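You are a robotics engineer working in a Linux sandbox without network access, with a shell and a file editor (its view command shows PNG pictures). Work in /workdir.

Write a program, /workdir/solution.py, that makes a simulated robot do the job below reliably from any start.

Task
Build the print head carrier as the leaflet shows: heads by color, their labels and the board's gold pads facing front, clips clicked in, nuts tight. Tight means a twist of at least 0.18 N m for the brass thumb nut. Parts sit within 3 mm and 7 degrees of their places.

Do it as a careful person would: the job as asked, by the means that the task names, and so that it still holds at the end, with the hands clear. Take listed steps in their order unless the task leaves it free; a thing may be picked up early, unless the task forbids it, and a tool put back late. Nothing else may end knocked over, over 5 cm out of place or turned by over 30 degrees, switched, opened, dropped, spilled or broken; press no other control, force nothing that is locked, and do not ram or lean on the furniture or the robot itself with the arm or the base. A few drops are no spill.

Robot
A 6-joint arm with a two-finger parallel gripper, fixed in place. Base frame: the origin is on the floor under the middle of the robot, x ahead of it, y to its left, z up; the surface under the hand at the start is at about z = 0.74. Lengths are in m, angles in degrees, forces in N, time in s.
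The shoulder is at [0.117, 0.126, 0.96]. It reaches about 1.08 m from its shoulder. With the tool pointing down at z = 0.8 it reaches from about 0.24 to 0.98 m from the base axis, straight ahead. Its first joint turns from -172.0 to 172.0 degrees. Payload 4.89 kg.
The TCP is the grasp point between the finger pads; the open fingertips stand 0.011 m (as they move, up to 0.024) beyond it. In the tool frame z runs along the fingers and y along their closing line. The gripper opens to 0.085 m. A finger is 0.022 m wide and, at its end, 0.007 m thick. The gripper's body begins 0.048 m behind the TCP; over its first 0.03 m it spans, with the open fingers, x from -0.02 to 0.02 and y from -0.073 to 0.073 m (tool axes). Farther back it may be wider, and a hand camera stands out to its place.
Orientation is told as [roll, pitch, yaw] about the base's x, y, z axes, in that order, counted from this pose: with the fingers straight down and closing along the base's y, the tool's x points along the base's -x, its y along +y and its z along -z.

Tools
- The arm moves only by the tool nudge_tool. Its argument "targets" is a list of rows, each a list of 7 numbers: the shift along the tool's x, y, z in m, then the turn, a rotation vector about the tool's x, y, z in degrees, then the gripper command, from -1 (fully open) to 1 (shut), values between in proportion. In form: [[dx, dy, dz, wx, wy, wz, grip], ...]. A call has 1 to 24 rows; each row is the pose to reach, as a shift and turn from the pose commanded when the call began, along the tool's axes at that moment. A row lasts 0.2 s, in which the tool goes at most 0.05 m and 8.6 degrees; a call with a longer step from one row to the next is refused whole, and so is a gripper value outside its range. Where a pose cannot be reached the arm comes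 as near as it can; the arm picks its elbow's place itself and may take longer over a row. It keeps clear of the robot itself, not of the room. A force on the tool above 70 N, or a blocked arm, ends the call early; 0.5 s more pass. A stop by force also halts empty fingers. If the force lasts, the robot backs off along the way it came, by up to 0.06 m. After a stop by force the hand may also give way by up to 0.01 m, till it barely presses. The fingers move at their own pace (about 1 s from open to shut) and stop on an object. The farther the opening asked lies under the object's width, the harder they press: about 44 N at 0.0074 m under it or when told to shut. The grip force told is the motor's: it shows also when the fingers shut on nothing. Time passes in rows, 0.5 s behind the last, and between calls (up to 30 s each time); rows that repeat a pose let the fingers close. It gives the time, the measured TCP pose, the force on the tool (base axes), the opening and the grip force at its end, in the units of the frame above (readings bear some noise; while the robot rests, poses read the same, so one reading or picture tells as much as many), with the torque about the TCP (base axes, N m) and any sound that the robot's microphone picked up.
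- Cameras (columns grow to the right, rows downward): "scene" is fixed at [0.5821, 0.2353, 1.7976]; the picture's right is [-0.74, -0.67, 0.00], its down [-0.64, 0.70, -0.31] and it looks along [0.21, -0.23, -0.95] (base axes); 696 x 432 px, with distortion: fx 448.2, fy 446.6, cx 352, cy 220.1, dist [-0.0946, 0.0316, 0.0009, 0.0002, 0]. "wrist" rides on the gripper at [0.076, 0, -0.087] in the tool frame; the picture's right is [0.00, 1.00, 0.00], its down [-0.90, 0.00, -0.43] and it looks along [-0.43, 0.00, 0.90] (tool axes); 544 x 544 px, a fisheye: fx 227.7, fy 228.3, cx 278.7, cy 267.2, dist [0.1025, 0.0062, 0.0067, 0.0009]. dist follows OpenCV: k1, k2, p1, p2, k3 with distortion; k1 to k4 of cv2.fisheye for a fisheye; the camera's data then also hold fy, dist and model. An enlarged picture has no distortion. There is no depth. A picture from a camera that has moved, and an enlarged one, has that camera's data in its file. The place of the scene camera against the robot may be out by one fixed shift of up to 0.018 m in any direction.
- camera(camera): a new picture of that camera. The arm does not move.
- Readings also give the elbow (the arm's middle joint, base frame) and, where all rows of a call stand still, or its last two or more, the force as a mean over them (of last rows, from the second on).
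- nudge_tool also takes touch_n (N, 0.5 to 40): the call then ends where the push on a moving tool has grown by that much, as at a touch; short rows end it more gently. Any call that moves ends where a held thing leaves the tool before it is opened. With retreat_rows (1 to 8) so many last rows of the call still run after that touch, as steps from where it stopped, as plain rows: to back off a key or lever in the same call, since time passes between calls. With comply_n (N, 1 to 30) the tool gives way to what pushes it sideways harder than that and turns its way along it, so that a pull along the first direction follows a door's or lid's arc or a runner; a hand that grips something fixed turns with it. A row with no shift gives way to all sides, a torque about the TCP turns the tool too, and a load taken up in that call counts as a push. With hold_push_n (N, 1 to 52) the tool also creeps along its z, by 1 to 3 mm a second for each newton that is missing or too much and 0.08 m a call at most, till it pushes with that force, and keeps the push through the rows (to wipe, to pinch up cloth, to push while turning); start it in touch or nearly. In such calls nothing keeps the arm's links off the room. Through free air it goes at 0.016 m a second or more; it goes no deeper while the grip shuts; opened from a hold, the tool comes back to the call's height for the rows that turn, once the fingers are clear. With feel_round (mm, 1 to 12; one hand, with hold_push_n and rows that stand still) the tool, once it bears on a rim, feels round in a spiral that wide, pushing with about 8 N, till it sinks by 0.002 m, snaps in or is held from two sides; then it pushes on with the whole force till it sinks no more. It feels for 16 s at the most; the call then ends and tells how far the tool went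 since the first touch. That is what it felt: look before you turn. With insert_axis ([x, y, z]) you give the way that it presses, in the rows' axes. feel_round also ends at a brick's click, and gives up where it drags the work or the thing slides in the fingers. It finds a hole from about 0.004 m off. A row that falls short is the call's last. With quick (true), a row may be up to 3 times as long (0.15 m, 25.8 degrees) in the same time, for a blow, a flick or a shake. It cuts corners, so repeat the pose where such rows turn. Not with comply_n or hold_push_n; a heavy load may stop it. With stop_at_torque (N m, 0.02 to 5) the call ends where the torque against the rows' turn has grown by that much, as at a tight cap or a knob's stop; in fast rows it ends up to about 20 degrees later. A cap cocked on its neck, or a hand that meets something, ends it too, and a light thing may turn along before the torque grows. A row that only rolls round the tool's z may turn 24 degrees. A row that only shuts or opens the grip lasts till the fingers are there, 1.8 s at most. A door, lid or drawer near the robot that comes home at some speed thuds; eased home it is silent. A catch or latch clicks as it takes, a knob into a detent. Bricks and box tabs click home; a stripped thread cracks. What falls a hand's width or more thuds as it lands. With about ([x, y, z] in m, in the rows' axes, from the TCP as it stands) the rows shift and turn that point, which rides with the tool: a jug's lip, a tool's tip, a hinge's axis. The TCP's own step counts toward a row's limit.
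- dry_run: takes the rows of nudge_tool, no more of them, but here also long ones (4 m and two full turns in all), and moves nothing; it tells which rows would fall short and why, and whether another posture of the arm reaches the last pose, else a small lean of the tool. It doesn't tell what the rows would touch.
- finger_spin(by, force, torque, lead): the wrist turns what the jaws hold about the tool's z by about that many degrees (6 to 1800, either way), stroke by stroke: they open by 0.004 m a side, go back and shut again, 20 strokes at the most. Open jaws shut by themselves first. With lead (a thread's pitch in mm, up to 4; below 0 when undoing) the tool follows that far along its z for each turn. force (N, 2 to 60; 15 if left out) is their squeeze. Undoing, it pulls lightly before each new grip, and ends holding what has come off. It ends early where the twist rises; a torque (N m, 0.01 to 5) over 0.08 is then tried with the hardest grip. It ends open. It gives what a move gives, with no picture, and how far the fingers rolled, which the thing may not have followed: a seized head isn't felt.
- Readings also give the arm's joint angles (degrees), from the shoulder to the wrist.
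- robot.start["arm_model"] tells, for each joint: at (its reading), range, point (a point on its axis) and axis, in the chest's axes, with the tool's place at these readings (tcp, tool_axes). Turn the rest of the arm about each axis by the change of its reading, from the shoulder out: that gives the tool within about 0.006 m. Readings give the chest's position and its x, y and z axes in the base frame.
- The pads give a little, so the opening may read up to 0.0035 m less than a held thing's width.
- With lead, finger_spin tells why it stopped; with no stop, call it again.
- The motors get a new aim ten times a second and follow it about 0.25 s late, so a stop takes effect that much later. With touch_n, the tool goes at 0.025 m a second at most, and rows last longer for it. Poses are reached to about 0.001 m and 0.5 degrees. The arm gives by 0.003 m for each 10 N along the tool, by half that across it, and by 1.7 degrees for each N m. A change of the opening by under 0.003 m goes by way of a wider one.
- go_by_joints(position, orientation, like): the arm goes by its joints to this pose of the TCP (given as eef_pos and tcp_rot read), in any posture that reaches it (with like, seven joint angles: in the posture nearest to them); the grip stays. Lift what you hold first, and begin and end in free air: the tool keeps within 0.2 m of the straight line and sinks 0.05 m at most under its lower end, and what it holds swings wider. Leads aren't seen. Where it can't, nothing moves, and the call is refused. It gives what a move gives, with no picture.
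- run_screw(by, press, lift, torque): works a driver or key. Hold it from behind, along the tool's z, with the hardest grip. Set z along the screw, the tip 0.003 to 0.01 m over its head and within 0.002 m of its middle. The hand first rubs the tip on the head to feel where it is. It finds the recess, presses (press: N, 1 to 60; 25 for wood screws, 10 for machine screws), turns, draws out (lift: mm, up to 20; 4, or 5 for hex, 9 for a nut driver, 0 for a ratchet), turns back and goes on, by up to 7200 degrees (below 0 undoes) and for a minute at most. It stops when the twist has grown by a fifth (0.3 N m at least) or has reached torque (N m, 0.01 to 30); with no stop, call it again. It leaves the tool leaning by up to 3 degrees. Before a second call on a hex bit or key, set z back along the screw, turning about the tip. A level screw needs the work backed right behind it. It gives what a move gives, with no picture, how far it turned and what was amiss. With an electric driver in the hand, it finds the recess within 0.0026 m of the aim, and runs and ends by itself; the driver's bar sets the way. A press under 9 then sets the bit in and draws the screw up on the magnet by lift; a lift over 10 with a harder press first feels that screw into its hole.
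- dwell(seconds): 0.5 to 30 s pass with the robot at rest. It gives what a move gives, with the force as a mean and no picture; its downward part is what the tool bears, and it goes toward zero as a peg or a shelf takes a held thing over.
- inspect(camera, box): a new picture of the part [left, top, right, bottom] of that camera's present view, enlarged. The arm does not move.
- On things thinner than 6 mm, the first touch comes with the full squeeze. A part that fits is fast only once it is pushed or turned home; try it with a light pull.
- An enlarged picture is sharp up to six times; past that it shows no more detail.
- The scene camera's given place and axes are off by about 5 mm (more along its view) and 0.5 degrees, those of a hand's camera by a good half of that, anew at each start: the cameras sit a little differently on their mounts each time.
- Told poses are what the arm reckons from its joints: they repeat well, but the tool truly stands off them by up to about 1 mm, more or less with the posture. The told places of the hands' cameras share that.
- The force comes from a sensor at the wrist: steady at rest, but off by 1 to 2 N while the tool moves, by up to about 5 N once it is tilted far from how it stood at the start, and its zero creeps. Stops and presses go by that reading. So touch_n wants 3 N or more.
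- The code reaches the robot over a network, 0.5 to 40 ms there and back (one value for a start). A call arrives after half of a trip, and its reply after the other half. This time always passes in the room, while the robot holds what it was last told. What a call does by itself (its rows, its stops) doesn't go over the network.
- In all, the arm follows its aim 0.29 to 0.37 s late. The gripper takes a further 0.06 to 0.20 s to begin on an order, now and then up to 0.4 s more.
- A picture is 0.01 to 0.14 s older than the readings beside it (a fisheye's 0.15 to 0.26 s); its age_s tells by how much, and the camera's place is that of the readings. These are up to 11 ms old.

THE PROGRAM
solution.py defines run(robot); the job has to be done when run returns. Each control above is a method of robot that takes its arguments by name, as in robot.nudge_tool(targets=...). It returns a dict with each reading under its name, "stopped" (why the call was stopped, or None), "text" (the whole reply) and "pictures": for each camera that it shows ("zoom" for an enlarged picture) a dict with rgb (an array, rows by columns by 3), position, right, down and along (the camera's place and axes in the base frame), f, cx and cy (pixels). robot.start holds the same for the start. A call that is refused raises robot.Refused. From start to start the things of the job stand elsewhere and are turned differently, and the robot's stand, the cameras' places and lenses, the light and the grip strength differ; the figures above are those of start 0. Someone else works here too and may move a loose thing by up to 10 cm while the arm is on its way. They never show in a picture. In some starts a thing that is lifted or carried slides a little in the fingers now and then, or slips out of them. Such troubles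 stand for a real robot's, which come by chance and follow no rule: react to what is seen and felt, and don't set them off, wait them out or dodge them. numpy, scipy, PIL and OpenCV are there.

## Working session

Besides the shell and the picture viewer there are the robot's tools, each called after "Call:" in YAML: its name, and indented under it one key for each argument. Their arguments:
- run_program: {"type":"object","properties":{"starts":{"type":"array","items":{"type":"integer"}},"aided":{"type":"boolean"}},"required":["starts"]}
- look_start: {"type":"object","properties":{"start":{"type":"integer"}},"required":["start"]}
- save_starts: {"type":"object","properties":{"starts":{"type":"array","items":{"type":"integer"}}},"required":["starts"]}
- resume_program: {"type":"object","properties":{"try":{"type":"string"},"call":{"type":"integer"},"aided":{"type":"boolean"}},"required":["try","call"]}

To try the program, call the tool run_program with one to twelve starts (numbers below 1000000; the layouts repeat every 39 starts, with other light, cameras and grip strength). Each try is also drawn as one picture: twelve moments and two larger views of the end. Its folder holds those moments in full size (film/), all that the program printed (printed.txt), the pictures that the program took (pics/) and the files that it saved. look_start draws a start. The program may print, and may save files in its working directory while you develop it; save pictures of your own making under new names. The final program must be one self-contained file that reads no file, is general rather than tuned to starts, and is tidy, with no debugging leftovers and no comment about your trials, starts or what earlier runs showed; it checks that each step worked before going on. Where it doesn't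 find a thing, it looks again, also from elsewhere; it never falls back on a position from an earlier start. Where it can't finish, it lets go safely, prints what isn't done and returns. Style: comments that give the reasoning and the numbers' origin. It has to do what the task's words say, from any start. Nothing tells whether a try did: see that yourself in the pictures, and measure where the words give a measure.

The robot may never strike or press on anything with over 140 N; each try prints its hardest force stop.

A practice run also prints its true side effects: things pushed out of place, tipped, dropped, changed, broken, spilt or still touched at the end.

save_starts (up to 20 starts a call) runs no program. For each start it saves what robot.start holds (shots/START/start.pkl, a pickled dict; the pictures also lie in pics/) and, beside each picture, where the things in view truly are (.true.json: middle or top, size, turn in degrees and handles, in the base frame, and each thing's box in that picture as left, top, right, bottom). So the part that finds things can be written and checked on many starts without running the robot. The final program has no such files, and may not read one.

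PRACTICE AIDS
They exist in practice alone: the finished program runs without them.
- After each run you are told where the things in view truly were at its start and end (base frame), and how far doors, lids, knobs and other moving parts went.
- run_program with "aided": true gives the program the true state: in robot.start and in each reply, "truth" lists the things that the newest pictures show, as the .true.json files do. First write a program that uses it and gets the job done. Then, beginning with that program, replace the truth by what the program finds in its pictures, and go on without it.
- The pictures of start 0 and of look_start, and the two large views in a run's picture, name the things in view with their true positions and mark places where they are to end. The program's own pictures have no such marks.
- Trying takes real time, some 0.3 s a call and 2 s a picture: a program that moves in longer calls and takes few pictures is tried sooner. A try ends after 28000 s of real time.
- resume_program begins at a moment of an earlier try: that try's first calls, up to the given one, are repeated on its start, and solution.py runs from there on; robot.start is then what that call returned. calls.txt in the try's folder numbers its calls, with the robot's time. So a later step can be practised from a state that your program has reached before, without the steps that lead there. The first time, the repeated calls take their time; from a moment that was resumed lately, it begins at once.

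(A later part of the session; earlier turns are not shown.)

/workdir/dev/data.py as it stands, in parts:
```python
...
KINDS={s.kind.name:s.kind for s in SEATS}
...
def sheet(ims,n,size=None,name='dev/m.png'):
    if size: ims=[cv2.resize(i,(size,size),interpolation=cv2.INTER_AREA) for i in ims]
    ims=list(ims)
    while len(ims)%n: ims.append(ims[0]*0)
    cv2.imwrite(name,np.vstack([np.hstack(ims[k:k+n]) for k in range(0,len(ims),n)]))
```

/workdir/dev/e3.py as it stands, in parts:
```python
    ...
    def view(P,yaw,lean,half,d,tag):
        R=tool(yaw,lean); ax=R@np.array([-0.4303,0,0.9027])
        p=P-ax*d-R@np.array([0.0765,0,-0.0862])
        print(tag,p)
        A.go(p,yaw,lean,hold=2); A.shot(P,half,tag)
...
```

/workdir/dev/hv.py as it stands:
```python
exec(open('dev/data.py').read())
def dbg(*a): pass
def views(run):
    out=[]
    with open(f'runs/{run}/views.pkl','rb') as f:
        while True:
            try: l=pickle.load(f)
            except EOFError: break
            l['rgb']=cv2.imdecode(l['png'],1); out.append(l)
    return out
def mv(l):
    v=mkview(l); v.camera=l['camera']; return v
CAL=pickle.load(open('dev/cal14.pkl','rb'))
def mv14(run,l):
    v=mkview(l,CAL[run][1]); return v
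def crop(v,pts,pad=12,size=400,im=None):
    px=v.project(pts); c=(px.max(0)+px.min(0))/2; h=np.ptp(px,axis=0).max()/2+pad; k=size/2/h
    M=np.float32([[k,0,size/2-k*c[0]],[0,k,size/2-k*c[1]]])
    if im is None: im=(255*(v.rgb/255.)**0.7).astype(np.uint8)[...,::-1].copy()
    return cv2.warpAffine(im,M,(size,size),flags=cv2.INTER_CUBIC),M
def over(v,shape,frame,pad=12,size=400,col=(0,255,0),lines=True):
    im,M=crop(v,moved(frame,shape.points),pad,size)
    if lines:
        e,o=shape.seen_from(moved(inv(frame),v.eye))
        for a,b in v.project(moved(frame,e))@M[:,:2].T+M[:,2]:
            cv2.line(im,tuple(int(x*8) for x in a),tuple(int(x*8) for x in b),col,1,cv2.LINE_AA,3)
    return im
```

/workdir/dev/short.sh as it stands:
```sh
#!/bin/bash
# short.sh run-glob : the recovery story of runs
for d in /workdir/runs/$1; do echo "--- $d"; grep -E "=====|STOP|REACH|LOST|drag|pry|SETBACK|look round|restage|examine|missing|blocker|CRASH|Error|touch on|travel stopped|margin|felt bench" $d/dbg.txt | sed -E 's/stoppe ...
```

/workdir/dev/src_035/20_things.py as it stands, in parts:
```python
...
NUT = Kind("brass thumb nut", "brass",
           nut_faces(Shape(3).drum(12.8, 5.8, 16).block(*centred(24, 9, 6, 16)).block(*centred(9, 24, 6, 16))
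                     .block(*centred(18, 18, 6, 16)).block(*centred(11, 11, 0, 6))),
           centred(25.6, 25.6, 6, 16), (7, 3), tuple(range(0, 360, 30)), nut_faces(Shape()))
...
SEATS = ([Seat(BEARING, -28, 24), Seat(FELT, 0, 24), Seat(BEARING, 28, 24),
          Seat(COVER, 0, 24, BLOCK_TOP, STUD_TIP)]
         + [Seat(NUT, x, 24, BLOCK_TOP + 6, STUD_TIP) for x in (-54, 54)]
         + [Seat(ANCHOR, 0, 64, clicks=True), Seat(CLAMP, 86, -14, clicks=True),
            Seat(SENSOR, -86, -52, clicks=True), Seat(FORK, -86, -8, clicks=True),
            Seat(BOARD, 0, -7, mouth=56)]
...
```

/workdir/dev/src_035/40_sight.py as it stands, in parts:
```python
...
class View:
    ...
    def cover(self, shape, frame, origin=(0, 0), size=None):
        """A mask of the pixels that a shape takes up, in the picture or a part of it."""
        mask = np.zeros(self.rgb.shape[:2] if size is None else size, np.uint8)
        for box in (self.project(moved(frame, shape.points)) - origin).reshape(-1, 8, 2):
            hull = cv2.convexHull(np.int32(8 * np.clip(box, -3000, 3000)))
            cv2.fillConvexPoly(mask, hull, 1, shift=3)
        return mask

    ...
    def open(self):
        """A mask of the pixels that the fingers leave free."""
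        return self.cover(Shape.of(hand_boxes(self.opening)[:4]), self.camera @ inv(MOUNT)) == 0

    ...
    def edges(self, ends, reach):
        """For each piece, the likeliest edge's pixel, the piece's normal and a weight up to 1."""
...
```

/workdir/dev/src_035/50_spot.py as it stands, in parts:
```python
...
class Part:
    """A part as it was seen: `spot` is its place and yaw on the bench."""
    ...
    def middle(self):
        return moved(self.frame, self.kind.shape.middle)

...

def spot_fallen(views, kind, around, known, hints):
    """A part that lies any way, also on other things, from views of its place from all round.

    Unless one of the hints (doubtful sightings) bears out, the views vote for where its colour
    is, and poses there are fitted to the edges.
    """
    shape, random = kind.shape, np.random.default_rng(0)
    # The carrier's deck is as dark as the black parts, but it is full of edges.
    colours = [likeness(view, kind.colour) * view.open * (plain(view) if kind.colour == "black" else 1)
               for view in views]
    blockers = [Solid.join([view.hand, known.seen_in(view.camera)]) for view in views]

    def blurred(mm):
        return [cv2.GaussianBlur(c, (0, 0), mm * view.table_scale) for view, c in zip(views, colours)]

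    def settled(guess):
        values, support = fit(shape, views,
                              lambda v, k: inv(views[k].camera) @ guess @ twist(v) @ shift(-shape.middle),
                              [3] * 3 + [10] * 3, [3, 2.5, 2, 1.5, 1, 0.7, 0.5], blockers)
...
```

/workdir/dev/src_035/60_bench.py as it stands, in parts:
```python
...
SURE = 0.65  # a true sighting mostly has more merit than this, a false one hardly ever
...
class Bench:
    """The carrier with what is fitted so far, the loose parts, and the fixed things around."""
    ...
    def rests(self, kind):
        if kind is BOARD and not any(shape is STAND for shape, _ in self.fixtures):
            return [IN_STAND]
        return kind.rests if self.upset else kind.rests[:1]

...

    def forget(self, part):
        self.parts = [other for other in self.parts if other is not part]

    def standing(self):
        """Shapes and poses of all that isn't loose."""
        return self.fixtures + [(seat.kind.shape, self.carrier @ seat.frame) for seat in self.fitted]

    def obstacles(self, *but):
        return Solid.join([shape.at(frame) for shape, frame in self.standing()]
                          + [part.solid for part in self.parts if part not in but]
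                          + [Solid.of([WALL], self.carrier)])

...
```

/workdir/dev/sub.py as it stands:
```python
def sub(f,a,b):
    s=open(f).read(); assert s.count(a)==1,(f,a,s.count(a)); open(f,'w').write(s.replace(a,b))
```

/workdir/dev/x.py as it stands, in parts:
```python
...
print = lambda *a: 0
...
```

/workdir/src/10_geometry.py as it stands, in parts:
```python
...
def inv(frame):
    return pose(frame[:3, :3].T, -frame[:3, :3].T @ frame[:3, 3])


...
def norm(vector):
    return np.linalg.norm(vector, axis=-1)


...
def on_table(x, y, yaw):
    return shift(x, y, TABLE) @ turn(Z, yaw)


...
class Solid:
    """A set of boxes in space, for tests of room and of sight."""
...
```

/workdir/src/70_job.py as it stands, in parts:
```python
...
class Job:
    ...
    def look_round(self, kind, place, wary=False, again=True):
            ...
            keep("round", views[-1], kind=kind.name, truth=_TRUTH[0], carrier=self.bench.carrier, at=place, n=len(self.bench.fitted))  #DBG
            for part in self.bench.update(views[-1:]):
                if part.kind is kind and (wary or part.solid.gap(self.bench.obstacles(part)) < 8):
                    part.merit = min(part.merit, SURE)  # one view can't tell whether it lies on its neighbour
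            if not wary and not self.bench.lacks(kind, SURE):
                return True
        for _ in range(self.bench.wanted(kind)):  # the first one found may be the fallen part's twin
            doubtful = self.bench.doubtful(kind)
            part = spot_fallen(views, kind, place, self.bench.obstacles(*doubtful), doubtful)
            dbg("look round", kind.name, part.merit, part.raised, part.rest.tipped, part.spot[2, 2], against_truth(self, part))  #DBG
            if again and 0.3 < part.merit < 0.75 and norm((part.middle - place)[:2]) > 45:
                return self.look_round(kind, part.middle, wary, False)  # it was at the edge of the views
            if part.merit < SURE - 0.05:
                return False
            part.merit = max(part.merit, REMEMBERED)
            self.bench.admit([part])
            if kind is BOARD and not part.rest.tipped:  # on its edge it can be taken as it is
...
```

Call:
run_program:
  starts: [273,274,275,276,238,239,240,241,242,243,244,245]
  aided: true

```text
start 273: the program ran to its end; ended at 582 s after 148 calls; force stops 0; side effects: pc nut2 on the floor; picture: runs/036_start273/film.png
truly, at the start (base frame, m): rod bearing middle [0.614, 0.068, 0.75], turned 133.0 degrees; rod bearing middle [0.722, -0.026, 0.75], turned -28.0 degrees; oil felt middle [0.852, 0.18, 0.75], turned 103.0 degrees; bearing cover middle [0.907, 0.35, 0.749], turned 169.0 degrees; contact board middle [0.929, 0.22, 0.769], turned -107.0 degrees; brass thumb nut middle [0.739, 0.305, 0.748], turned -83.0 degrees; brass thumb nut middle [0.766, 0.204, 0.748], turned -76.0 degrees; encoder fork middle [1.027, -0.016, 0.753], turned 119.0 degrees; line sensor middle [0.969, -0.096, 0.754], turned -160.0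 degrees; cable clamp middle [0.626, -0.335, 0.752], turned -62.0 degrees; belt anchor middle [0.849, -0.241, 0.751], turned 118.0 degrees; black print head middle [0.667, -0.139, 0.772], turned -155.0 degrees; cyan print head middle [0.858, -0.29, 0.772], turned -91.0 degrees; magenta print head middle [0.682, -0.303, 0.772], turned -90.0 degrees; yellow print head middle [0.892, -0.398, 0.772], turned -126.0 degrees; latch bar middle [0.976, -0.196, 0.747], turned -141.0 degrees
truly, at the end (base frame, m): rod bearing middle [0.614, 0.068, 0.75], turned 133.0 degrees; rod bearing middle [0.722, -0.026, 0.75], turned -28.0 degrees; oil felt middle [0.852, 0.18, 0.75], turned 103.0 degrees; bearing cover middle [0.882, -0.035, 0.793], turned -90.0 degrees; contact board middle [0.929, 0.22, 0.769], turned -107.0 degrees; brass thumb nut middle [0.736, 0.303, 0.748], turned -84.0 degrees; brass thumb nut middle [0.175, -0.564, 0.008], turned 74.0 degrees; encoder fork middle [1.027, -0.016, 0.753], turned 119.0 degrees; line sensor middle [0.969, -0.096, 0.754], turned -160.0 degrees; cable clamp middle [0.626, -0.335, 0.752], turned -62.0 degrees; belt anchor middle [0.849, -0.241, 0.751], turned 118.0 degrees; black print head middle [0.667, -0.139, 0.772], turned -155.0 degrees; cyan print head middle [0.858, -0.29, 0.772], turned -91.0 degrees; magenta print head middle [0.682, -0.303, 0.772], turned -90.0 degrees; yellow print head middle [0.892, -0.398, 0.772], turned -126.0 degrees; latch bar middle [0.976, -0.196, 0.747], turned -141.0 degrees

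start 274: the program ran to its end; ended at 546 s after 186 calls; force stops 0; side effects: none; picture: runs/036_start274/film.png
truly, at the start (base frame, m): rod bearing middle [0.661, 0.113, 0.75], turned -130.0 degrees; rod bearing middle [0.617, 0.119, 0.75], turned -171.0 degrees; oil felt middle [0.782, 0.528, 0.75], turned -118.0 degrees; bearing cover middle [0.635, 0.314, 0.749], turned -161.0 degrees; contact board middle [0.833, 0.338, 0.769], turned -65.0 degrees; brass thumb nut middle [0.732, 0.408, 0.748], turned -81.0 degrees; brass thumb nut middle [0.891, 0.513, 0.748], turned -118.0 degrees; encoder fork middle [0.968, -0.228, 0.753], turned -107.0 degrees; line sensor middle [0.703, 0.09, 0.754], turned 135.0 degrees; cable clamp middle [0.569, 0.103, 0.752], turned -173.0 degrees; belt anchor middle [0.716, -0.302, 0.751], turned 60.0 degrees; black print head middle [0.849, -0.107, 0.772], turned -66.0 degrees; cyan print head middle [0.701, -0.076, 0.772], turned 99.0 degrees; magenta print head middle [0.799, -0.167, 0.772], turned -132.0 degrees; yellow print head middle [0.676, -0.192, 0.772], turned -131.0 degrees; latch bar middle [0.882, -0.049, 0.747], turned -174.0 degrees
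truly, at the end (base frame, m): rod bearing middle [0.833, 0.143, 0.774], turned -90.0 degrees; rod bearing middle [0.833, 0.087, 0.774], turned 90.0 degrees; oil felt middle [0.833, 0.115, 0.774], turned 90.0 degrees; bearing cover middle [0.635, 0.314, 0.749], turned -161.0 degrees; contact board middle [0.833, 0.338, 0.769], turned -65.0 degrees; brass thumb nut middle [0.732, 0.408, 0.748], turned -81.0 degrees; brass thumb nut middle [0.891, 0.513, 0.748], turned -118.0 degrees; encoder fork middle [0.968, -0.228, 0.753], turned -107.0 degrees; line sensor middle [0.703, 0.09, 0.754], turned 135.0 degrees; cable clamp middle [0.569, 0.103, 0.752], turned -173.0 degrees; belt anchor middle [0.716, -0.302, 0.751], turned 60.0 degrees; black print head middle [0.849, -0.107, 0.772], turned -66.0 degrees; cyan print head middle [0.701, -0.076, 0.772], turned 99.0 degrees; magenta print head middle [0.799, -0.167, 0.772], turned -132.0 degrees; yellow print head middle [0.676, -0.192, 0.772], turned -131.0 degrees; latch bar middle [0.882, -0.049, 0.747], turned -174.0 degrees

start 275: the program ran to its end; ended at 517 s after 150 calls; force stops 0; side effects: pc nut2 on the floor; picture: runs/036_start275/film.png
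truly, at the start (base frame, m): rod bearing middle [0.959, -0.084, 0.75], turned -17.0 degrees; rod bearing middle [0.97, 0.304, 0.75], turned 44.0 degrees; oil felt middle [0.936, 0.367, 0.75], turned -120.0 degrees; bearing cover middle [0.589, 0.345, 0.749], turned 113.0 degrees; contact board middle [0.853, 0.283, 0.769], turned -90.0 degrees; brass thumb nut middle [0.85, 0.401, 0.748], turned -53.0 degrees; brass thumb nut middle [0.788, 0.433, 0.748], turned -74.0 degrees; encoder fork middle [0.677, -0.076, 0.753], turned -139.0 degrees; line sensor middle [0.75, -0.367, 0.754], turned 105.0 degrees; cable clamp middle [0.916, -0.076, 0.752], turned 118.0 degrees; belt anchor middle [0.607, -0.164, 0.751], turned 140.0 degrees; black print head middle [0.738, -0.103, 0.772], turned -80.0 degrees; cyan print head middle [0.769, -0.197, 0.772], turned -68.0 degrees; magenta print head middle [0.849, -0.129, 0.772], turned 96.0 degrees; yellow print head middle [0.749, -0.259, 0.772], turned -88.0 degrees; latch bar middle [0.634, 0.124, 0.747], turned -152.0 degrees
truly, at the end (base frame, m): rod bearing middle [0.959, -0.084, 0.75], turned -17.0 degrees; rod bearing middle [0.97, 0.304, 0.75], turned 44.0 degrees; oil felt middle [0.936, 0.367, 0.75], turned -120.0 degrees; bearing cover middle [0.833, 0.065, 0.793], turned 89.0 degrees; contact board middle [0.853, 0.283, 0.769], turned -90.0 degrees; brass thumb nut middle [0.85, 0.401, 0.748], turned -53.0 degrees; encoder fork middle [0.677, -0.076, 0.753], turned -139.0 degrees; line sensor middle [0.75, -0.367, 0.754], turned 105.0 degrees; cable clamp middle [0.916, -0.076, 0.752], turned 118.0 degrees; belt anchor middle [0.607, -0.164, 0.751], turned 140.0 degrees; black print head middle [0.738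, -0.103, 0.772], turned -80.0 degrees; cyan print head middle [0.769, -0.197, 0.772], turned -68.0 degrees; magenta print head middle [0.849, -0.129, 0.772], turned 96.0 degrees; yellow print head middle [0.749, -0.259, 0.772], turned -88.0 degrees; latch bar middle [0.634, 0.124, 0.747], turned -152.0 degrees

start 276: the program ran to its end; ended at 646 s after 209 calls; force stops 0; side effects: none; picture: runs/036_start276/film.png
truly, at the start (base frame, m): rod bearing middle [0.839, 0.35, 0.75], turned -31.0 degrees; rod bearing middle [0.919, 0.428, 0.75], turned -66.0 degrees; oil felt middle [0.702, 0.088, 0.75], turned -159.0 degrees; bearing cover middle [0.642, 0.231, 0.749], turned -93.0 degrees; contact board middle [0.839, 0.229, 0.769], turned -91.0 degrees; brass thumb nut middle [0.698, 0.366, 0.748], turned -88.0 degrees; brass thumb nut middle [0.773, 0.247, 0.748], turned 150.0 degrees; encoder fork middle [0.751, 0.163, 0.753], turned -121.0 degrees; line sensor middle [0.733, -0.128, 0.754], turned 156.0 degrees; cable clamp middle [0.808, -0.385, 0.752], turned 99.0 degrees; belt anchor middle [0.894, -0.266, 0.751], turned -160.0 degrees; black print head middle [0.644, -0.06, 0.772], turned -108.0 degrees; cyan print head middle [0.678, -0.117, 0.772], turned -80.0 degrees; magenta print head middle [0.74, -0.185, 0.772], turned -99.0 degrees; yellow print head middle [0.711, -0.285, 0.772], turned -82.0 degrees; latch bar middle [0.953, -0.016, 0.747], turned 105.0 degrees
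truly, at the end (base frame, m): rod bearing middle [0.833, 0.043, 0.774], turned 90.0 degrees; rod bearing middle [0.833, -0.013, 0.774], turned -90.0 degrees; oil felt middle [0.833, 0.015, 0.774], turned 89.0 degrees; bearing cover middle [0.642, 0.231, 0.749], turned -93.0 degrees; contact board middle [0.839, 0.229, 0.769], turned -91.0 degrees; brass thumb nut middle [0.698, 0.366, 0.748], turned -88.0 degrees; brass thumb nut middle [0.773, 0.247, 0.748], turned 150.0 degrees; encoder fork middle [0.751, 0.163, 0.753], turned -121.0 degrees; line sensor middle [0.733, -0.128, 0.754], turned 156.0 degrees; cable clamp middle [0.808, -0.385, 0.752], turned 99.0 degrees; belt anchor middle [0.894, -0.266, 0.751], turned -160.0 degrees; black print head middle [0.644, -0.06, 0.772], turned -108.0 degrees; cyan print head middle [0.678, -0.117, 0.772], turned -80.0 degrees; magenta print head middle [0.74, -0.185, 0.772], turned -99.0 degrees; yellow print head middle [0.711, -0.285, 0.772], turned -82.0 degrees; latch bar middle [0.953, -0.016, 0.747], turned 105.0 degrees

start 238: the program ran to its end; ended at 759 s after 208 calls; force stops 0; side effects: none; picture: runs/036_start238/film.png
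truly, at the start (base frame, m): rod bearing middle [0.625, 0.493, 0.75], turned 110.0 degrees; rod bearing middle [0.741, 0.302, 0.75], turned 127.0 degrees; oil felt middle [0.8, 0.332, 0.75], turned 13.0 degrees; bearing cover middle [0.613, 0.237, 0.749], turned 73.0 degrees; contact board middle [0.909, 0.304, 0.769], turned -75.0 degrees; brass thumb nut middle [0.842, 0.346, 0.748], turned -76.0 degrees; brass thumb nut middle [0.756, 0.486, 0.748], turned -115.0 degrees; encoder fork middle [0.577, 0.079, 0.753], turned -71.0 degrees; line sensor middle [0.813, -0.044, 0.754], turned -15.0 degrees; cable clamp middle [0.699, -0.335, 0.752], turned -93.0 degrees; belt anchor middle [0.952, -0.068, 0.751], turned 134.0 degrees; black print head middle [0.64, 0.036, 0.772], turned -110.0 degrees; cyan print head middle [0.832, -0.099, 0.772], turned -69.0 degrees; magenta print head middle [0.661, -0.166, 0.772], turned -84.0 degrees; yellow print head middle [0.818, -0.23, 0.772], turned 61.0 degrees; latch bar middle [1.023, -0.238, 0.747], turned -162.0 degrees
truly, at the end (base frame, m): rod bearing middle [0.625, 0.493, 0.75], turned 110.0 degrees; rod bearing middle [0.741, 0.302, 0.75], turned 127.0 degrees; oil felt middle [0.8, 0.332, 0.75], turned 13.0 degrees; bearing cover middle [0.834, 0.116, 0.793], turned -90.0 degrees; contact board middle [0.909, 0.304, 0.769], turned -75.0 degrees; brass thumb nut middle [0.833, 0.169, 0.804], turned -131.0 degrees; brass thumb nut middle [0.81, 0.088, 0.777], turned 94.0 degrees; encoder fork middle [0.577, 0.079, 0.753], turned -71.0 degrees; line sensor middle [0.813, -0.044, 0.754], turned -15.0 degrees; cable clamp middle [0.699, -0.335, 0.752], turned -93.0 degrees; belt anchor middle [0.952, -0.068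, 0.751], turned 134.0 degrees; black print head middle [0.64, 0.036, 0.772], turned -110.0 degrees; cyan print head middle [0.832, -0.099, 0.772], turned -69.0 degrees; magenta print head middle [0.661, -0.166, 0.772], turned -84.0 degrees; yellow print head middle [0.818, -0.23, 0.772], turned 61.0 degrees; latch bar middle [1.023, -0.238, 0.747], turned -162.0 degrees

start 239: the program ran to its end; ended at 724 s after 210 calls; force stops 0; side effects: none; picture: runs/036_start239/film.png
truly, at the start (base frame, m): rod bearing middle [0.552, 0.303, 0.75], turned 7.0 degrees; rod bearing middle [0.469, 0.181, 0.75], turned 2.0 degrees; oil felt middle [0.476, 0.073, 0.75], turned 114.0 degrees; bearing cover middle [0.537, -0.027, 0.749], turned -94.0 degrees; contact board middle [0.821, 0.288, 0.769], turned -54.0 degrees; brass thumb nut middle [0.564, 0.401, 0.748], turned 20.0 degrees; brass thumb nut middle [0.793, 0.407, 0.748], turned -12.0 degrees; encoder fork middle [0.845, -0.104, 0.753], turned -154.0 degrees; line sensor middle [0.745, 0.175, 0.754], turned -47.0 degrees; cable clamp middle [0.784, -0.147, 0.752], turned -160.0 degrees; belt anchor middle [0.818, -0.368, 0.751], turned 14.0 degrees; black print head middle [0.671, -0.155, 0.772], turned -87.0 degrees; cyan print head middle [0.636, -0.205, 0.772], turned -49.0 degrees; magenta print head middle [0.517, -0.213, 0.772], turned -80.0 degrees; yellow print head middle [0.661, -0.279, 0.772], turned -100.0 degrees; latch bar middle [0.593, -0.372, 0.747], turned -130.0 degrees
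truly, at the end (base frame, m): rod bearing middle [0.552, 0.303, 0.75], turned 7.0 degrees; rod bearing middle [0.469, 0.181, 0.75], turned 2.0 degrees; oil felt middle [0.476, 0.073, 0.75], turned 114.0 degrees; bearing cover middle [0.733, 0.014, 0.793], turned 90.0 degrees; contact board middle [0.821, 0.288, 0.769], turned -54.0 degrees; brass thumb nut middle [0.733, 0.069, 0.804], turned 118.0 degrees; brass thumb nut middle [0.501, -0.183, 0.748], turned 148.0 degrees; encoder fork middle [0.845, -0.104, 0.753], turned -154.0 degrees; line sensor middle [0.745, 0.175, 0.754], turned -47.0 degrees; cable clamp middle [0.784, -0.147, 0.752], turned -160.0 degrees; belt anchor middle [0.818, -0.368, 0.751], turned 14.0 degrees; black print head middle [0.684, -0.192, 0.75], turned 96.0 degrees; cyan print head middle [0.638, -0.204, 0.772], turned -50.0 degrees; magenta print head middle [0.517, -0.213, 0.772], turned -80.0 degrees; yellow print head middle [0.661, -0.279, 0.772], turned -100.0 degrees; latch bar middle [0.593, -0.372, 0.747], turned -130.0 degrees

start 240: the program ran to its end; ended at 640 s after 209 calls; force stops 0; side effects: none; picture: runs/036_start240/film.png
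truly, at the start (base frame, m): rod bearing middle [0.759, -0.077, 0.75], turned -151.0 degrees; rod bearing middle [0.911, 0.415, 0.75], turned -4.0 degrees; oil felt middle [0.579, 0.144, 0.75], turned -8.0 degrees; bearing cover middle [0.749, 0.29, 0.749], turned 98.0 degrees; contact board middle [0.905, 0.287, 0.769], turned -84.0 degrees; brass thumb nut middle [0.667, 0.432, 0.748], turned -104.0 degrees; brass thumb nut middle [0.754, 0.423, 0.748], turned -60.0 degrees; encoder fork middle [0.935, -0.298, 0.753], turned -150.0 degrees; line sensor middle [0.718, -0.286, 0.754], turned 143.0 degrees; cable clamp middle [0.539, 0.064, 0.752], turned -150.0 degrees; belt anchor middle [0.509, -0.11, 0.751], turned -160.0 degrees; black print head middle [0.775, -0.152, 0.772], turned -92.0 degrees; cyan print head middle [0.679, -0.157, 0.772], turned -85.0 degrees; magenta print head middle [0.792, -0.232, 0.772], turned -74.0 degrees; yellow print head middle [0.694, -0.219, 0.772], turned 156.0 degrees; latch bar middle [0.712, -0.37, 0.747], turned -51.0 degrees
truly, at the end (base frame, m): rod bearing middle [0.783, 0.093, 0.774], turned 90.0 degrees; rod bearing middle [0.783, 0.037, 0.774], turned -90.0 degrees; oil felt middle [0.784, 0.065, 0.775], turned -90.0 degrees; bearing cover middle [0.749, 0.29, 0.749], turned 98.0 degrees; contact board middle [0.905, 0.287, 0.769], turned -84.0 degrees; brass thumb nut middle [0.667, 0.432, 0.748], turned -104.0 degrees; brass thumb nut middle [0.754, 0.423, 0.748], turned -60.0 degrees; encoder fork middle [0.935, -0.298, 0.753], turned -150.0 degrees; line sensor middle [0.718, -0.286, 0.754], turned 143.0 degrees; cable clamp middle [0.539, 0.064, 0.752], turned -150.0 degrees; belt anchor middle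 [0.509, -0.11, 0.751], turned -160.0 degrees; black print head middle [0.775, -0.152, 0.772], turned -92.0 degrees; cyan print head middle [0.679, -0.157, 0.772], turned -85.0 degrees; magenta print head middle [0.792, -0.232, 0.772], turned -74.0 degrees; yellow print head middle [0.694, -0.219, 0.772], turned 156.0 degrees; latch bar middle [0.712, -0.37, 0.747], turned -51.0 degrees

start 241: the program ran to its end; ended at 725 s after 201 calls; force stops 0; side effects: none; picture: runs/036_start241/film.png
truly, at the start (base frame, m): rod bearing middle [0.726, 0.364, 0.75], turned -157.0 degrees; rod bearing middle [0.828, 0.11, 0.75], turned -39.0 degrees; oil felt middle [0.585, 0.252, 0.75], turned -139.0 degrees; bearing cover middle [0.681, 0.421, 0.749], turned -1.0 degrees; contact board middle [0.821, 0.408, 0.769], turned -111.0 degrees; brass thumb nut middle [0.739, 0.51, 0.748], turned -101.0 degrees; brass thumb nut middle [0.559, 0.487, 0.748], turned 87.0 degrees; encoder fork middle [0.858, 0.181, 0.753], turned 45.0 degrees; line sensor middle [0.494, -0.18, 0.754], turned 151.0 degrees; cable clamp middle [0.884, -0.109, 0.752], turned 129.0 degrees; belt anchor middle [0.718, 0.012, 0.751], turned -77.0 degrees; black print head middle [0.608, -0.008, 0.772], turned -135.0 degrees; cyan print head middle [0.532, -0.009, 0.772], turned -57.0 degrees; magenta print head middle [0.58, -0.128, 0.772], turned -78.0 degrees; yellow print head middle [0.743, -0.162, 0.772], turned 60.0 degrees; latch bar middle [0.722, -0.054, 0.747], turned -22.0 degrees
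truly, at the end (base frame, m): rod bearing middle [0.728, 0.361, 0.75], turned -160.0 degrees; rod bearing middle [0.828, 0.11, 0.75], turned -39.0 degrees; oil felt middle [0.585, 0.252, 0.75], turned -139.0 degrees; bearing cover middle [0.733, 0.165, 0.793], turned 90.0 degrees; contact board middle [0.821, 0.408, 0.769], turned -111.0 degrees; brass thumb nut middle [0.733, 0.219, 0.804], turned -20.0 degrees; brass thumb nut middle [0.735, -0.062, 0.753], turned -126.0 degrees; encoder fork middle [0.858, 0.181, 0.753], turned 45.0 degrees; line sensor middle [0.494, -0.18, 0.754], turned 151.0 degrees; cable clamp middle [0.884, -0.109, 0.752], turned 129.0 degrees; belt anchor middle [0.702, -0.028, 0.751], turned -38.0 degrees; black print head middle [0.608, -0.008, 0.772], turned -135.0 degrees; cyan print head middle [0.532, -0.009, 0.772], turned -57.0 degrees; magenta print head middle [0.58, -0.128, 0.772], turned -78.0 degrees; yellow print head middle [0.743, -0.162, 0.772], turned 60.0 degrees; latch bar middle [0.712, -0.076, 0.747], turned -24.0 degrees

start 242: the program ran to its end; ended at 655 s after 191 calls; force stops 0; side effects: none; picture: runs/036_start242/film.png
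truly, at the start (base frame, m): rod bearing middle [0.682, 0.354, 0.75], turned 178.0 degrees; rod bearing middle [0.86, 0.447, 0.75], turned 149.0 degrees; oil felt middle [0.678, 0.173, 0.75], turned 130.0 degrees; bearing cover middle [0.852, 0.33, 0.749], turned -167.0 degrees; contact board middle [0.955, 0.425, 0.769], turned -72.0 degrees; brass thumb nut middle [0.813, 0.564, 0.748], turned 64.0 degrees; brass thumb nut middle [0.788, 0.405, 0.748], turned -102.0 degrees; encoder fork middle [0.607, 0.127, 0.753], turned 95.0 degrees; line sensor middle [0.801, -0.224, 0.754], turned 176.0 degrees; cable clamp middle [0.862, -0.083, 0.752], turned 177.0 degrees; belt anchor middle [0.973, 0.074, 0.751], turned 124.0 degrees; black print head middle [0.737, -0.005, 0.772], turned -80.0 degrees; cyan print head middle [0.808, -0.078, 0.772], turned -88.0 degrees; magenta print head middle [0.792, -0.138, 0.772], turned -127.0 degrees; yellow print head middle [0.728, -0.136, 0.772], turned -127.0 degrees; latch bar middle [0.63, -0.016, 0.747], turned -28.0 degrees
truly, at the end (base frame, m): rod bearing middle [0.682, 0.354, 0.75], turned 178.0 degrees; rod bearing middle [0.86, 0.447, 0.75], turned 149.0 degrees; oil felt middle [0.678, 0.173, 0.75], turned 130.0 degrees; bearing cover middle [0.833, 0.164, 0.793], turned -91.0 degrees; contact board middle [0.955, 0.425, 0.769], turned -72.0 degrees; brass thumb nut middle [0.813, 0.564, 0.748], turned 64.0 degrees; brass thumb nut middle [0.788, 0.405, 0.748], turned -102.0 degrees; encoder fork middle [0.801, 0.228, 0.775], turned -103.0 degrees; line sensor middle [0.801, -0.224, 0.754], turned 176.0 degrees; cable clamp middle [0.795, 0.079, 0.776], turned 90.0 degrees; belt anchor middle [0.973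, 0.074, 0.751], turned 124.0 degrees; black print head middle [0.737, -0.005, 0.772], turned -80.0 degrees; cyan print head middle [0.808, -0.078, 0.772], turned -88.0 degrees; magenta print head middle [0.792, -0.138, 0.772], turned -127.0 degrees; yellow print head middle [0.728, -0.136, 0.772], turned -127.0 degrees; latch bar middle [0.63, -0.016, 0.747], turned -28.0 degrees

start 243: the program ran to its end; ended at 486 s after 139 calls; force stops 0; side effects: none; picture: runs/036_start243/film.png
truly, at the start (base frame, m): rod bearing middle [0.986, 0.323, 0.75], turned -170.0 degrees; rod bearing middle [0.967, 0.158, 0.75], turned -111.0 degrees; oil felt middle [1.031, 0.414, 0.75], turned 108.0 degrees; bearing cover middle [0.609, 0.176, 0.749], turned 169.0 degrees; contact board middle [0.839, 0.344, 0.769], turned -64.0 degrees; brass thumb nut middle [0.656, 0.38, 0.748], turned -81.0 degrees; brass thumb nut middle [0.774, 0.456, 0.748], turned -83.0 degrees; encoder fork middle [0.849, 0.244, 0.753], turned -156.0 degrees; line sensor middle [0.743, 0.073, 0.754], turned 156.0 degrees; cable clamp middle [0.958, -0.218, 0.752], turned -21.0 degrees; belt anchor middle [0.979, 0.043, 0.751], turned -137.0 degrees; black print head middle [0.798, -0.079, 0.772], turned 25.0 degrees; cyan print head middle [0.908, -0.12, 0.772], turned -98.0 degrees; magenta print head middle [0.766, -0.208, 0.772], turned -106.0 degrees; yellow print head middle [0.822, -0.295, 0.772], turned -104.0 degrees; latch bar middle [0.609, -0.046, 0.747], turned 139.0 degrees
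truly, at the end (base frame, m): rod bearing middle [0.986, 0.323, 0.75], turned -170.0 degrees; rod bearing middle [0.967, 0.158, 0.75], turned -111.0 degrees; oil felt middle [1.047, 0.434, 0.75], turned 117.0 degrees; bearing cover middle [0.883, 0.064, 0.793], turned -90.0 degrees; contact board middle [0.839, 0.344, 0.769], turned -64.0 degrees; brass thumb nut middle [1.03, 0.413, 0.753], turned -131.0 degrees; brass thumb nut middle [0.774, 0.456, 0.748], turned -83.0 degrees; encoder fork middle [0.849, 0.244, 0.753], turned -156.0 degrees; line sensor middle [0.743, 0.073, 0.754], turned 156.0 degrees; cable clamp middle [0.958, -0.218, 0.752], turned -21.0 degrees; belt anchor middle [0.979, 0.043, 0.751], turned -137.0 degrees; black print head middle [0.798, -0.079, 0.772], turned 25.0 degrees; cyan print head middle [0.908, -0.12, 0.772], turned -98.0 degrees; magenta print head middle [0.766, -0.208, 0.772], turned -106.0 degrees; yellow print head middle [0.822, -0.295, 0.772], turned -104.0 degrees; latch bar middle [0.609, -0.046, 0.747], turned 139.0 degrees

start 244: the program ran to its end; ended at 483 s after 179 calls; force stops 0; side effects: none; picture: runs/036_start244/film.png
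truly, at the start (base frame, m): rod bearing middle [0.604, 0.304, 0.75], turned 70.0 degrees; rod bearing middle [0.618, 0.087, 0.75], turned -84.0 degrees; oil felt middle [0.678, 0.375, 0.75], turned -18.0 degrees; bearing cover middle [0.783, 0.536, 0.749], turned 177.0 degrees; contact board middle [0.848, 0.306, 0.769], turned -117.0 degrees; brass thumb nut middle [0.647, 0.439, 0.748], turned -119.0 degrees; brass thumb nut middle [0.844, 0.484, 0.748], turned -42.0 degrees; encoder fork middle [0.788, -0.046, 0.753], turned -25.0 degrees; line sensor middle [0.737, -0.043, 0.754], turned 16.0 degrees; cable clamp middle [0.719, -0.246, 0.752], turned 106.0 degrees; belt anchor middle [0.773, -0.15, 0.751], turned -104.0 degrees; black print head middle [0.66, 0.023, 0.772], turned -121.0 degrees; cyan print head middle [0.833, -0.135, 0.772], turned 90.0 degrees; magenta print head middle [0.725, -0.1, 0.772], turned -135.0 degrees; yellow print head middle [0.626, -0.251, 0.772], turned -71.0 degrees; latch bar middle [0.868, -0.371, 0.747], turned 56.0 degrees
truly, at the end (base frame, m): rod bearing middle [0.604, 0.304, 0.75], turned 70.0 degrees; rod bearing middle [0.618, 0.087, 0.75], turned -84.0 degrees; oil felt middle [0.678, 0.375, 0.75], turned -18.0 degrees; bearing cover middle [0.833, 0.115, 0.793], turned 90.0 degrees; contact board middle [0.848, 0.306, 0.769], turned -117.0 degrees; brass thumb nut middle [0.647, 0.439, 0.748], turned -119.0 degrees; brass thumb nut middle [0.844, 0.484, 0.748], turned -42.0 degrees; encoder fork middle [0.801, 0.201, 0.778], turned -90.0 degrees; line sensor middle [0.757, 0.201, 0.778], turned -1.0 degrees; cable clamp middle [0.719, -0.246, 0.752], turned 106.0 degrees; belt anchor middle [0.773,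 -0.15, 0.751], turned -104.0 degrees; black print head middle [0.66, 0.023, 0.772], turned -121.0 degrees; cyan print head middle [0.833, -0.135, 0.772], turned 90.0 degrees; magenta print head middle [0.725, -0.1, 0.772], turned -135.0 degrees; yellow print head middle [0.626, -0.251, 0.772], turned -71.0 degrees; latch bar middle [0.868, -0.371, 0.747], turned 56.0 degrees

start 245: the program ran to its end; ended at 624 s after 180 calls; force stops 0; side effects: none; picture: runs/036_start245/film.png
truly, at the start (base frame, m): rod bearing middle [0.618, 0.243, 0.75], turned 17.0 degrees; rod bearing middle [0.802, 0.26, 0.75], turned -172.0 degrees; oil felt middle [0.629, 0.496, 0.75], turned 71.0 degrees; bearing cover middle [0.575, 0.161, 0.749], turned 170.0 degrees; contact board middle [0.714, 0.354, 0.769], turned -70.0 degrees; brass thumb nut middle [0.596, 0.364, 0.748], turned -103.0 degrees; brass thumb nut middle [0.81, 0.327, 0.748], turned 65.0 degrees; encoder fork middle [0.646, -0.233, 0.753], turned 44.0 degrees; line sensor middle [0.867, -0.234, 0.754], turned 164.0 degrees; cable clamp middle [0.829, -0.218, 0.752], turned 10.0 degrees; belt anchor middle [0.966, -0.139, 0.751], turned 136.0 degrees; black print head middle [0.625, 0.066, 0.772], turned -91.0 degrees; cyan print head middle [0.655, -0.079, 0.772], turned 51.0 degrees; magenta print head middle [0.786, -0.071, 0.772], turned 62.0 degrees; yellow print head middle [0.744, -0.126, 0.772], turned -69.0 degrees; latch bar middle [0.86, -0.38, 0.747], turned -49.0 degrees
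truly, at the end (base frame, m): rod bearing middle [0.618, 0.243, 0.75], turned 17.0 degrees; rod bearing middle [0.802, 0.26, 0.75], turned -172.0 degrees; oil felt middle [0.629, 0.496, 0.75], turned 71.0 degrees; bearing cover middle [0.783, 0.116, 0.793], turned -90.0 degrees; contact board middle [0.714, 0.354, 0.769], turned -70.0 degrees; brass thumb nut middle [0.783, 0.169, 0.804], turned -63.0 degrees; brass thumb nut middle [0.544, -0.187, 0.753], turned -90.0 degrees; encoder fork middle [0.646, -0.233, 0.753], turned 44.0 degrees; line sensor middle [0.865, -0.242, 0.754], turned 148.0 degrees; cable clamp middle [0.829, -0.218, 0.752], turned 10.0 degrees; belt anchor middle [0.966, -0.139, 0.751], turned 136.0 degrees; black print head middle [0.625, 0.066, 0.772], turned -91.0 degrees; cyan print head middle [0.655, -0.079, 0.772], turned 51.0 degrees; magenta print head middle [0.786, -0.071, 0.772], turned 62.0 degrees; yellow print head middle [0.744, -0.126, 0.772], turned -69.0 degrees; latch bar middle [0.86, -0.38, 0.747], turned -49.0 degrees
```

```bash
cd /workdir; for s in 273 275 238 243 242 241; do dev/short.sh 036_start$s 14 | cut -c1-105; done; for s in 239 245; do tail -n 3 runs/036_start$s/dbg.txt | cut -c1-100; done
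```

```text
--- /workdir/runs/036_start273
 260 ===== brass thumb nut 119.10
 269 examine brass thumb nut [[0.92 0 [ -0.1 0.45 0. 175.55 0. ]]]
 295 LOST brass thumb nut [871.02 29.82 888.76] thud, thud
 297 SETBACK the brass thumb nut slipped out of the fingers
 585 look round brass thumb nut 0.27 True 1 0.79 [ 142.94 -141.36 68.75 -113.43 0. ]
 945 survey missing []
1193 look round brass thumb nut 0.77 False 0 1.00 [ -0.23 -0.23 -0.33 -76.95 0. ]
1286 look round brass thumb nut 0.65 True 2 0.99 [ 0.75 -0.24 14.61 -2.95 0. ]
1320 restage 2.27 39.60 [644.44 295.07 756. ] 2 2 [ 0.13 -0.03 -0.99]
1345 SETBACK the fingers missed the brass thumb nut
1563 look round brass thumb nut 0.76 False 0 1.00 [ 0.3 0.16 -0.2 -19.95 0. ]
1634 look round brass thumb nut 0.68 True 2 1.00 [ 0.41 0.27 15.53 -119.82 0. ]
1652 restage 2.27 39.60 [644.44 295.07 756. ] 2 2 [-0.02 -0.02 -1. ]
1675 SETBACK the fingers missed the brass thumb nut

--- /workdir/runs/036_start275
 190 ===== bearing cover 45.20
 214 examine bearing cover [[0.88 0 [-0.07 0.48 0. 0.4 0. ]]]
 234 travel stopped 
 236 LOST bearing cover [629.6 188.07 889.63] thud
 237 SETBACK the bearing cover slipped out of the fingers
 291 examine bearing cover [[0.78 0 [ -0.06 0.56 0. -179.76 0. ]]]
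 339 ===== brass thumb nut 168.50
 358 examine brass thumb nut [[0.91 0 [ -1.16 0.2 0. 173.53 0. ]] [0.87 0 [-1.06 0.3 0. 87.34 0. ]]]
 381 LOST brass thumb nut [821.72 129.64 890.14] thudthud, thud
 384 SETBACK the brass thumb nut slipped out of the fingers
 685 look round brass thumb nut 0.47 True 1 0.97 [ -11.82 -129.06 24.07 141.69 0. ]
 964 look round brass thumb nut 0.46 True 2 1.00 [ -0.62 0.36 15.25 178.37 0. ]
1427 survey missing [brass thumb nut brass thumb nut]
1660 look round brass thumb nut 0.00 False 0 1.00 [-850. -401. -748. -97. 0.]

--- /workdir/runs/036_start238
 234 ===== brass thumb nut 113.00
 242 examine brass thumb nut [[0.86 0 [ -1.53 0.84 0. 170.3 0. ]]]
 267 LOST brass thumb nut [835.11 178.13 888.84] 
 269 SETBACK the brass thumb nut slipped out of the fingers
 462 examine brass thumb nut [[0.92 0 [ -1.16 1.05 0. -166.49 0. ]] [0.74 0 [ -3.58 3.84 0. 146.63 180. ]
 518 ===== brass thumb nut 236.30
 578 examine brass thumb nut [[0.66 2 [ -1.51 1.24 0. 132.15 180. ]]]
 594 restage 14.69 39.60 [697.77 418.62 752. ] 2 1 [-0.57 0. -0.82]
 615 SETBACK the fingers missed the brass thumb nut
 672 examine brass thumb nut [[0.78 2 [ -1.46 1.12 0. -167.86 180. ]]]
 684 restage 14.69 39.60 [732.74 437.67 752. ] 2 1 [-0.57 -0. -0.82]
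 764 examine brass thumb nut []
 856 examine brass thumb nut []
1121 look round brass thumb nut 0.76 True 1 0.98 [ -1.05 0.09 0.18 179.3 90. ]

--- /workdir/runs/036_start243
 272 ===== brass thumb nut 123.20
 279 examine brass thumb nut [[0.92 0 [ -0.74 1.12 0. 157.33 0. ]]]
 301 LOST brass thumb nut [892.08 104.66 888.62] 
 303 SETBACK the brass thumb nut slipped out of the fingers
 569 look round brass thumb nut 0.31 True 1 0.91 [ -67.29 -257.05 18.34 -154.97 90. ]
 774 look round brass thumb nut 0.46 True 1 0.83 [ 43.08 -222.64 51.26 179.51 90. ]
1318 survey missing []
1568 look round brass thumb nut 0.56 False 1 1.00 [-0.47 0.74 -1.4 1.62 90. ]
1825 look round brass thumb nut 0.29 True 0 0.71 [ -81.99 -268.2 23.32 84.87 90. ]
2180 survey missing []
2180 CRASH Traceback (most recent call last):
 if time.time() - _T0 > LIMIT: raise RuntimeError("dev time limit")
RuntimeError: dev time limit
2180 CRASH Traceback (most recent call last):

--- /workdir/runs/036_start242
 251 ===== cable clamp 111.80
 263 examine cable clamp [[0.85 0 [ -0.37 -0.74 0. 179.13 0. ]]]
 283 LOST cable clamp [792.51 78.21 892.85] 
 285 SETBACK the cable clamp slipped out of the fingers
 583 look round cable clamp 0.73 True 0 0.96 [-0.43 -1.06 -0.54 -0.05 16. ]
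 593 restage 3.57 44.00 [594.06 249.39 740. ] 0 0 [-0.02 -0.29 -0.96]
 655 examine cable clamp [[0.94 0 [ -0.57 -0.73 0. -178.84 0. ]]]
 701 ===== encoder fork 291.20
 731 examine encoder fork [[0.93 0 [-0.6 -1.11 0.5 0.38 0. ]]]
 759 LOST encoder fork [807.28 250.85 892.95] snap
 761 SETBACK the encoder fork slipped out of the fingers
1037 look round encoder fork 0.63 True 1 0.97 [ -0.26 -0.39 0.07 179.72 101. ]
1098 restage 27.00 30.00 [607.56 249.38 751. ] 1 1 [-0.19 -0.07 -0.98]
1123 SETBACK the fingers missed the encoder fork

--- /workdir/runs/036_start241
 255 ===== brass thumb nut 116.30
 264 examine brass thumb nut [[0.82 0 [ 1.23 -0.21 0. 18.92 0. ]]]
 285 LOST brass thumb nut [728.54 225.62 889.62] 
 288 SETBACK the brass thumb nut slipped out of the fingers
 628 look round brass thumb nut 0.52 True 1 0.91 [ 2.47 -4.32 4.25 7.47 180. ]
 742 examine brass thumb nut [[0.85 0 [ 0.14 -1.44 0. 147.33 180. ]] [0.85 0 [ 0.71 -1.01 0. 141.39 0. ]]
 752 restage 14.69 39.60 [634.66 468.01 752. ] 2 1 [-0.57 -0. -0.82]
 836 examine brass thumb nut []
 922 examine brass thumb nut [[0.92 0 [ 0.62 0.05 0. 85.59 0. ]]]
 962 ===== brass thumb nut 352.10
 997 examine brass thumb nut []
1109 examine brass thumb nut []
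1434 look round brass thumb nut 0.79 True 1 0.98 [ 1.2 -0.14 -0.45 -0.86 90. ]
1457 restage 5.23 24.00 [642.66 460.01 752. ] 1 1 [ 0.01 -0.03 -1. ]

 ^^^^^^^^^^^^^^^^^^^^^^^^^^^^^^^^^^^^
RuntimeError: dev time limit

 ^^^^^^^^^^^^^^^^^^^^^^^^^^^^^^^^^^^^
RuntimeError: dev time limit
```

```bash
cd /workdir && cat > /tmp/e.py <<'E'
exec(open('dev/sub.py').read())
S='src/50_spot.py'; B='src/60_bench.py'; J='src/70_job.py'
sub(S,'''def spot_fallen(views, kind, around, known, hints):''','''def spot_fallen(views, kind, around, known, hints, twins):''')
sub(S,'''    is, and poses there are fitted to the edges.
''','''    is, and poses there are fitted to the edges. `twins` are the poses of others of its kind.
''')
sub(S,'''               for view in views]
    blockers = [Solid.join''','''               * (sum(view.cover(shape, twin) for twin in twins) == 0) for view in views]
    blockers = [Solid.join''')
sub(B,'''    def forget(self, part):''','''    def twins(self, kind):
        """The poses of the parts of this kind that are accounted for."""
        return ([part.frame for part in self.parts if part.kind is kind and part.merit > SURE]
                + [frame for shape, frame in self.standing() if shape is kind.shape])

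    def forget(self, part):''')
sub(J,'''self.bench.obstacles(*doubtful), doubtful)''','''self.bench.obstacles(*doubtful), doubtful, self.bench.twins(kind))''')
E
python3 /tmp/e.py; cat > dev/g7.py <<'E'
exec(open('dev/hv.py').read())
import glob
for run in sys.argv[1:]:
    L=views(run); i=0; n=0
    while i<len(L)-3 and n<3:
        G=L[i:i+4]
        if all(l['tag']=='round' and (l['at']==G[0]['at']).all() for l in G) and G[0]['kind'] in ('rod bearing','brass thumb nut'):
            l=G[-1]; kind=KINDS[l['kind']]; B=Bench(l['carrier']); i+=4
            T={tuple(t['centre']):t for g in G for t in g['truth'] if t['name']==kind.name}
            seats=[s for s in SEATS if s.kind is kind]
            if kind is NUT: B.fitted=[SEATS[3]]+seats[:l['n']-1]
            else: B.fitted=SEATS[:l['n']]
            tw=[t for t in T.values() if t['tilt']==0 and t['foot_top_z'][0]<0.741][:1]
            B.parts=[Part(kind,kind.rests[0],on_table(t['centre'][0]*1000,t['centre'][1]*1000,t['yaw'])) for t in tw]
            if not B.twins(kind): continue
            V=[mv(g) for g in G]; out=[]; n+=1
            for twins in ([],B.twins(kind)):
                p=spot_fallen(V,kind,l['at'],B.obstacles(),[],twins)
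                d=min(norm(p.middle-1000*np.array(c)) for c in T)
                out.append(f'{p.merit:.2f} d{d:.0f} z{p.middle[2]:.0f}')
            print(run,i-4,kind.name[-7:],'n',l['n'],'loose',len(tw),out,flush=True)
        else: i+=1
E
(timeout 560 python3 dev/g7.py 036_start273 036_start276 035_start234 036_start238 > /tmp/a.txt 2>&1 &  timeout 560 python3 dev/g7.py 036_start274 036_start240 035_start236 036_start275 035_start237 > /tmp/b.txt 2>&1; wait); cat /tmp/a.txt /tmp/b.txt
```

```text
036_start273 22 umb nut n 1 loose 1 ['0.43 d166 z747', '0.43 d166 z747']
036_start273 35 umb nut n 1 loose 1 ['0.62 d15 z763', '0.49 d170 z752']
036_start273 39 umb nut n 1 loose 1 ['0.63 d15 z763', '0.45 d175 z770']
036_start276 17 bearing n 0 loose 1 ['0.80 d1 z783', '0.80 d1 z783']
036_start276 36 bearing n 2 loose 0 ['0.71 d1 z783', '0.74 d1 z783']
036_start276 40 bearing n 2 loose 0 ['0.89 d1 z784', '0.90 d1 z784']
035_start234 17 bearing n 0 loose 1 ['0.77 d1 z749', '0.73 d1 z749']
035_start234 25 bearing n 0 loose 1 ['0.93 d1 z750', '0.93 d1 z750']
035_start234 46 bearing n 2 loose 0 ['0.90 d1 z783', '0.90 d1 z783']
036_start238 34 umb nut n 2 loose 0 ['0.75 d1 z753', '0.75 d1 z753']
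036_start238 43 umb nut n 2 loose 0 ['0.76 d2 z778', '0.76 d2 z778']
036_start238 47 umb nut n 2 loose 0 ['0.78 d2 z778', '0.78 d2 z778']
036_start274 17 bearing n 0 loose 1 ['0.74 d1 z780', '0.74 d1 z780']
036_start274 33 bearing n 2 loose 0 ['0.78 d1 z779', '0.78 d1 z779']
036_start240 17 bearing n 0 loose 1 ['0.44 d19 z769', '0.52 d141 z797']
036_start240 23 bearing n 0 loose 1 ['0.87 d1 z784', '0.87 d1 z784']
036_start240 39 bearing n 2 loose 0 ['0.82 d1 z778', '0.82 d1 z778']
035_start236 22 umb nut n 1 loose 1 ['0.60 d5 z752', '0.60 d5 z752']
035_start236 26 umb nut n 1 loose 1 ['0.80 d5 z753', '0.80 d5 z753']
035_start236 48 umb nut n 2 loose 0 ['0.97 d32 z772', '0.52 d164 z751']
036_start275 25 umb nut n 1 loose 1 ['0.60 d142 z753', '0.60 d142 z753']
036_start275 29 umb nut n 1 loose 1 ['0.46 d15 z763', '0.56 d96 z755']
036_start275 42 umb nut n 1 loose 1 ['0.00 d1201 z0', '0.00 d1201 z0']
035_start237 22 umb nut n 1 loose 1 ['0.61 d7 z752', '0.61 d7 z752']
035_start237 26 umb nut n 1 loose 1 ['0.85 d5 z753', '0.85 d5 z753']
035_start237 46 umb nut n 2 loose 1 ['0.52 d31 z776', '0.00 d1156 z0']
```

```bash
cd /workdir && grep -A14 "pic 48 round" runs/035_start236/dbg.txt | cut -c1-130; cat > dev/g8.py <<'E'
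exec(open('dev/hv.py').read())
L=views('035_start236'); G=L[48:52]; l=G[-1]; B=Bench(l['carrier']); B.fitted=[SEATS[3],SEATS[4]]
print([ (t['centre'],t['tilt']) for t in l['truth'] if 'nut' in t['name']], l['at'])
V=[mv(g) for g in G]
p=spot_fallen(V,NUT,l['at'],B.obstacles(),[],[])
print(p.merit,(inv(l['carrier'])@p.frame).round(1))
sheet([over(v,NUT.shape,p.frame,60,400) for v in V],4)
E
python3 dev/g8.py
```

```text
1502  pic 48 round
1542  pic 49 round
1571  pic 50 round
1619  pic 51 round
1662 fallen [828.42 109.28 810. ] 0.49 [824.3 111.26 815.35] 0.96
1671 fallen [840.42 133.28 786. ] 0.35 [848.12 144.1 781.12] 0.25
1678 fallen [948.42 -86.72 766. ] 0.30 [940.72 -83.37 771.57] 0.76
1678 look round brass thumb nut 0.49 True 0 0.96 [ -8.7 -7.74 17.35 -114.59 0. ]
1693  pic 52 round
1726  pic 53 round
1747  pic 54 round
1765  pic 55 round
1783 fallen [826.3 117.26 810. ] 0.32 [828.79 110.2 815.47] 0.72
1790 fallen [834.3 129.26 778. ] 0.24 [849.27 140.93 785.65] -0.70
1796 fallen [846.3 125.26 798. ] 0.33 [824.44 111.63 812.93] 0.97
[([0.833, 0.119, 0.798], 0), ([0.824, -0.183, 0.748], 180)] [826.42   3.28 888.19]
0.9707465485740495 [[ -0.6  -0.8   0.2 -71.8]
 [ -0.8   0.6  -0.   37.2]
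 [ -0.1  -0.2  -1.   40.2]
 [  0.    0.    0.    1. ]]
```

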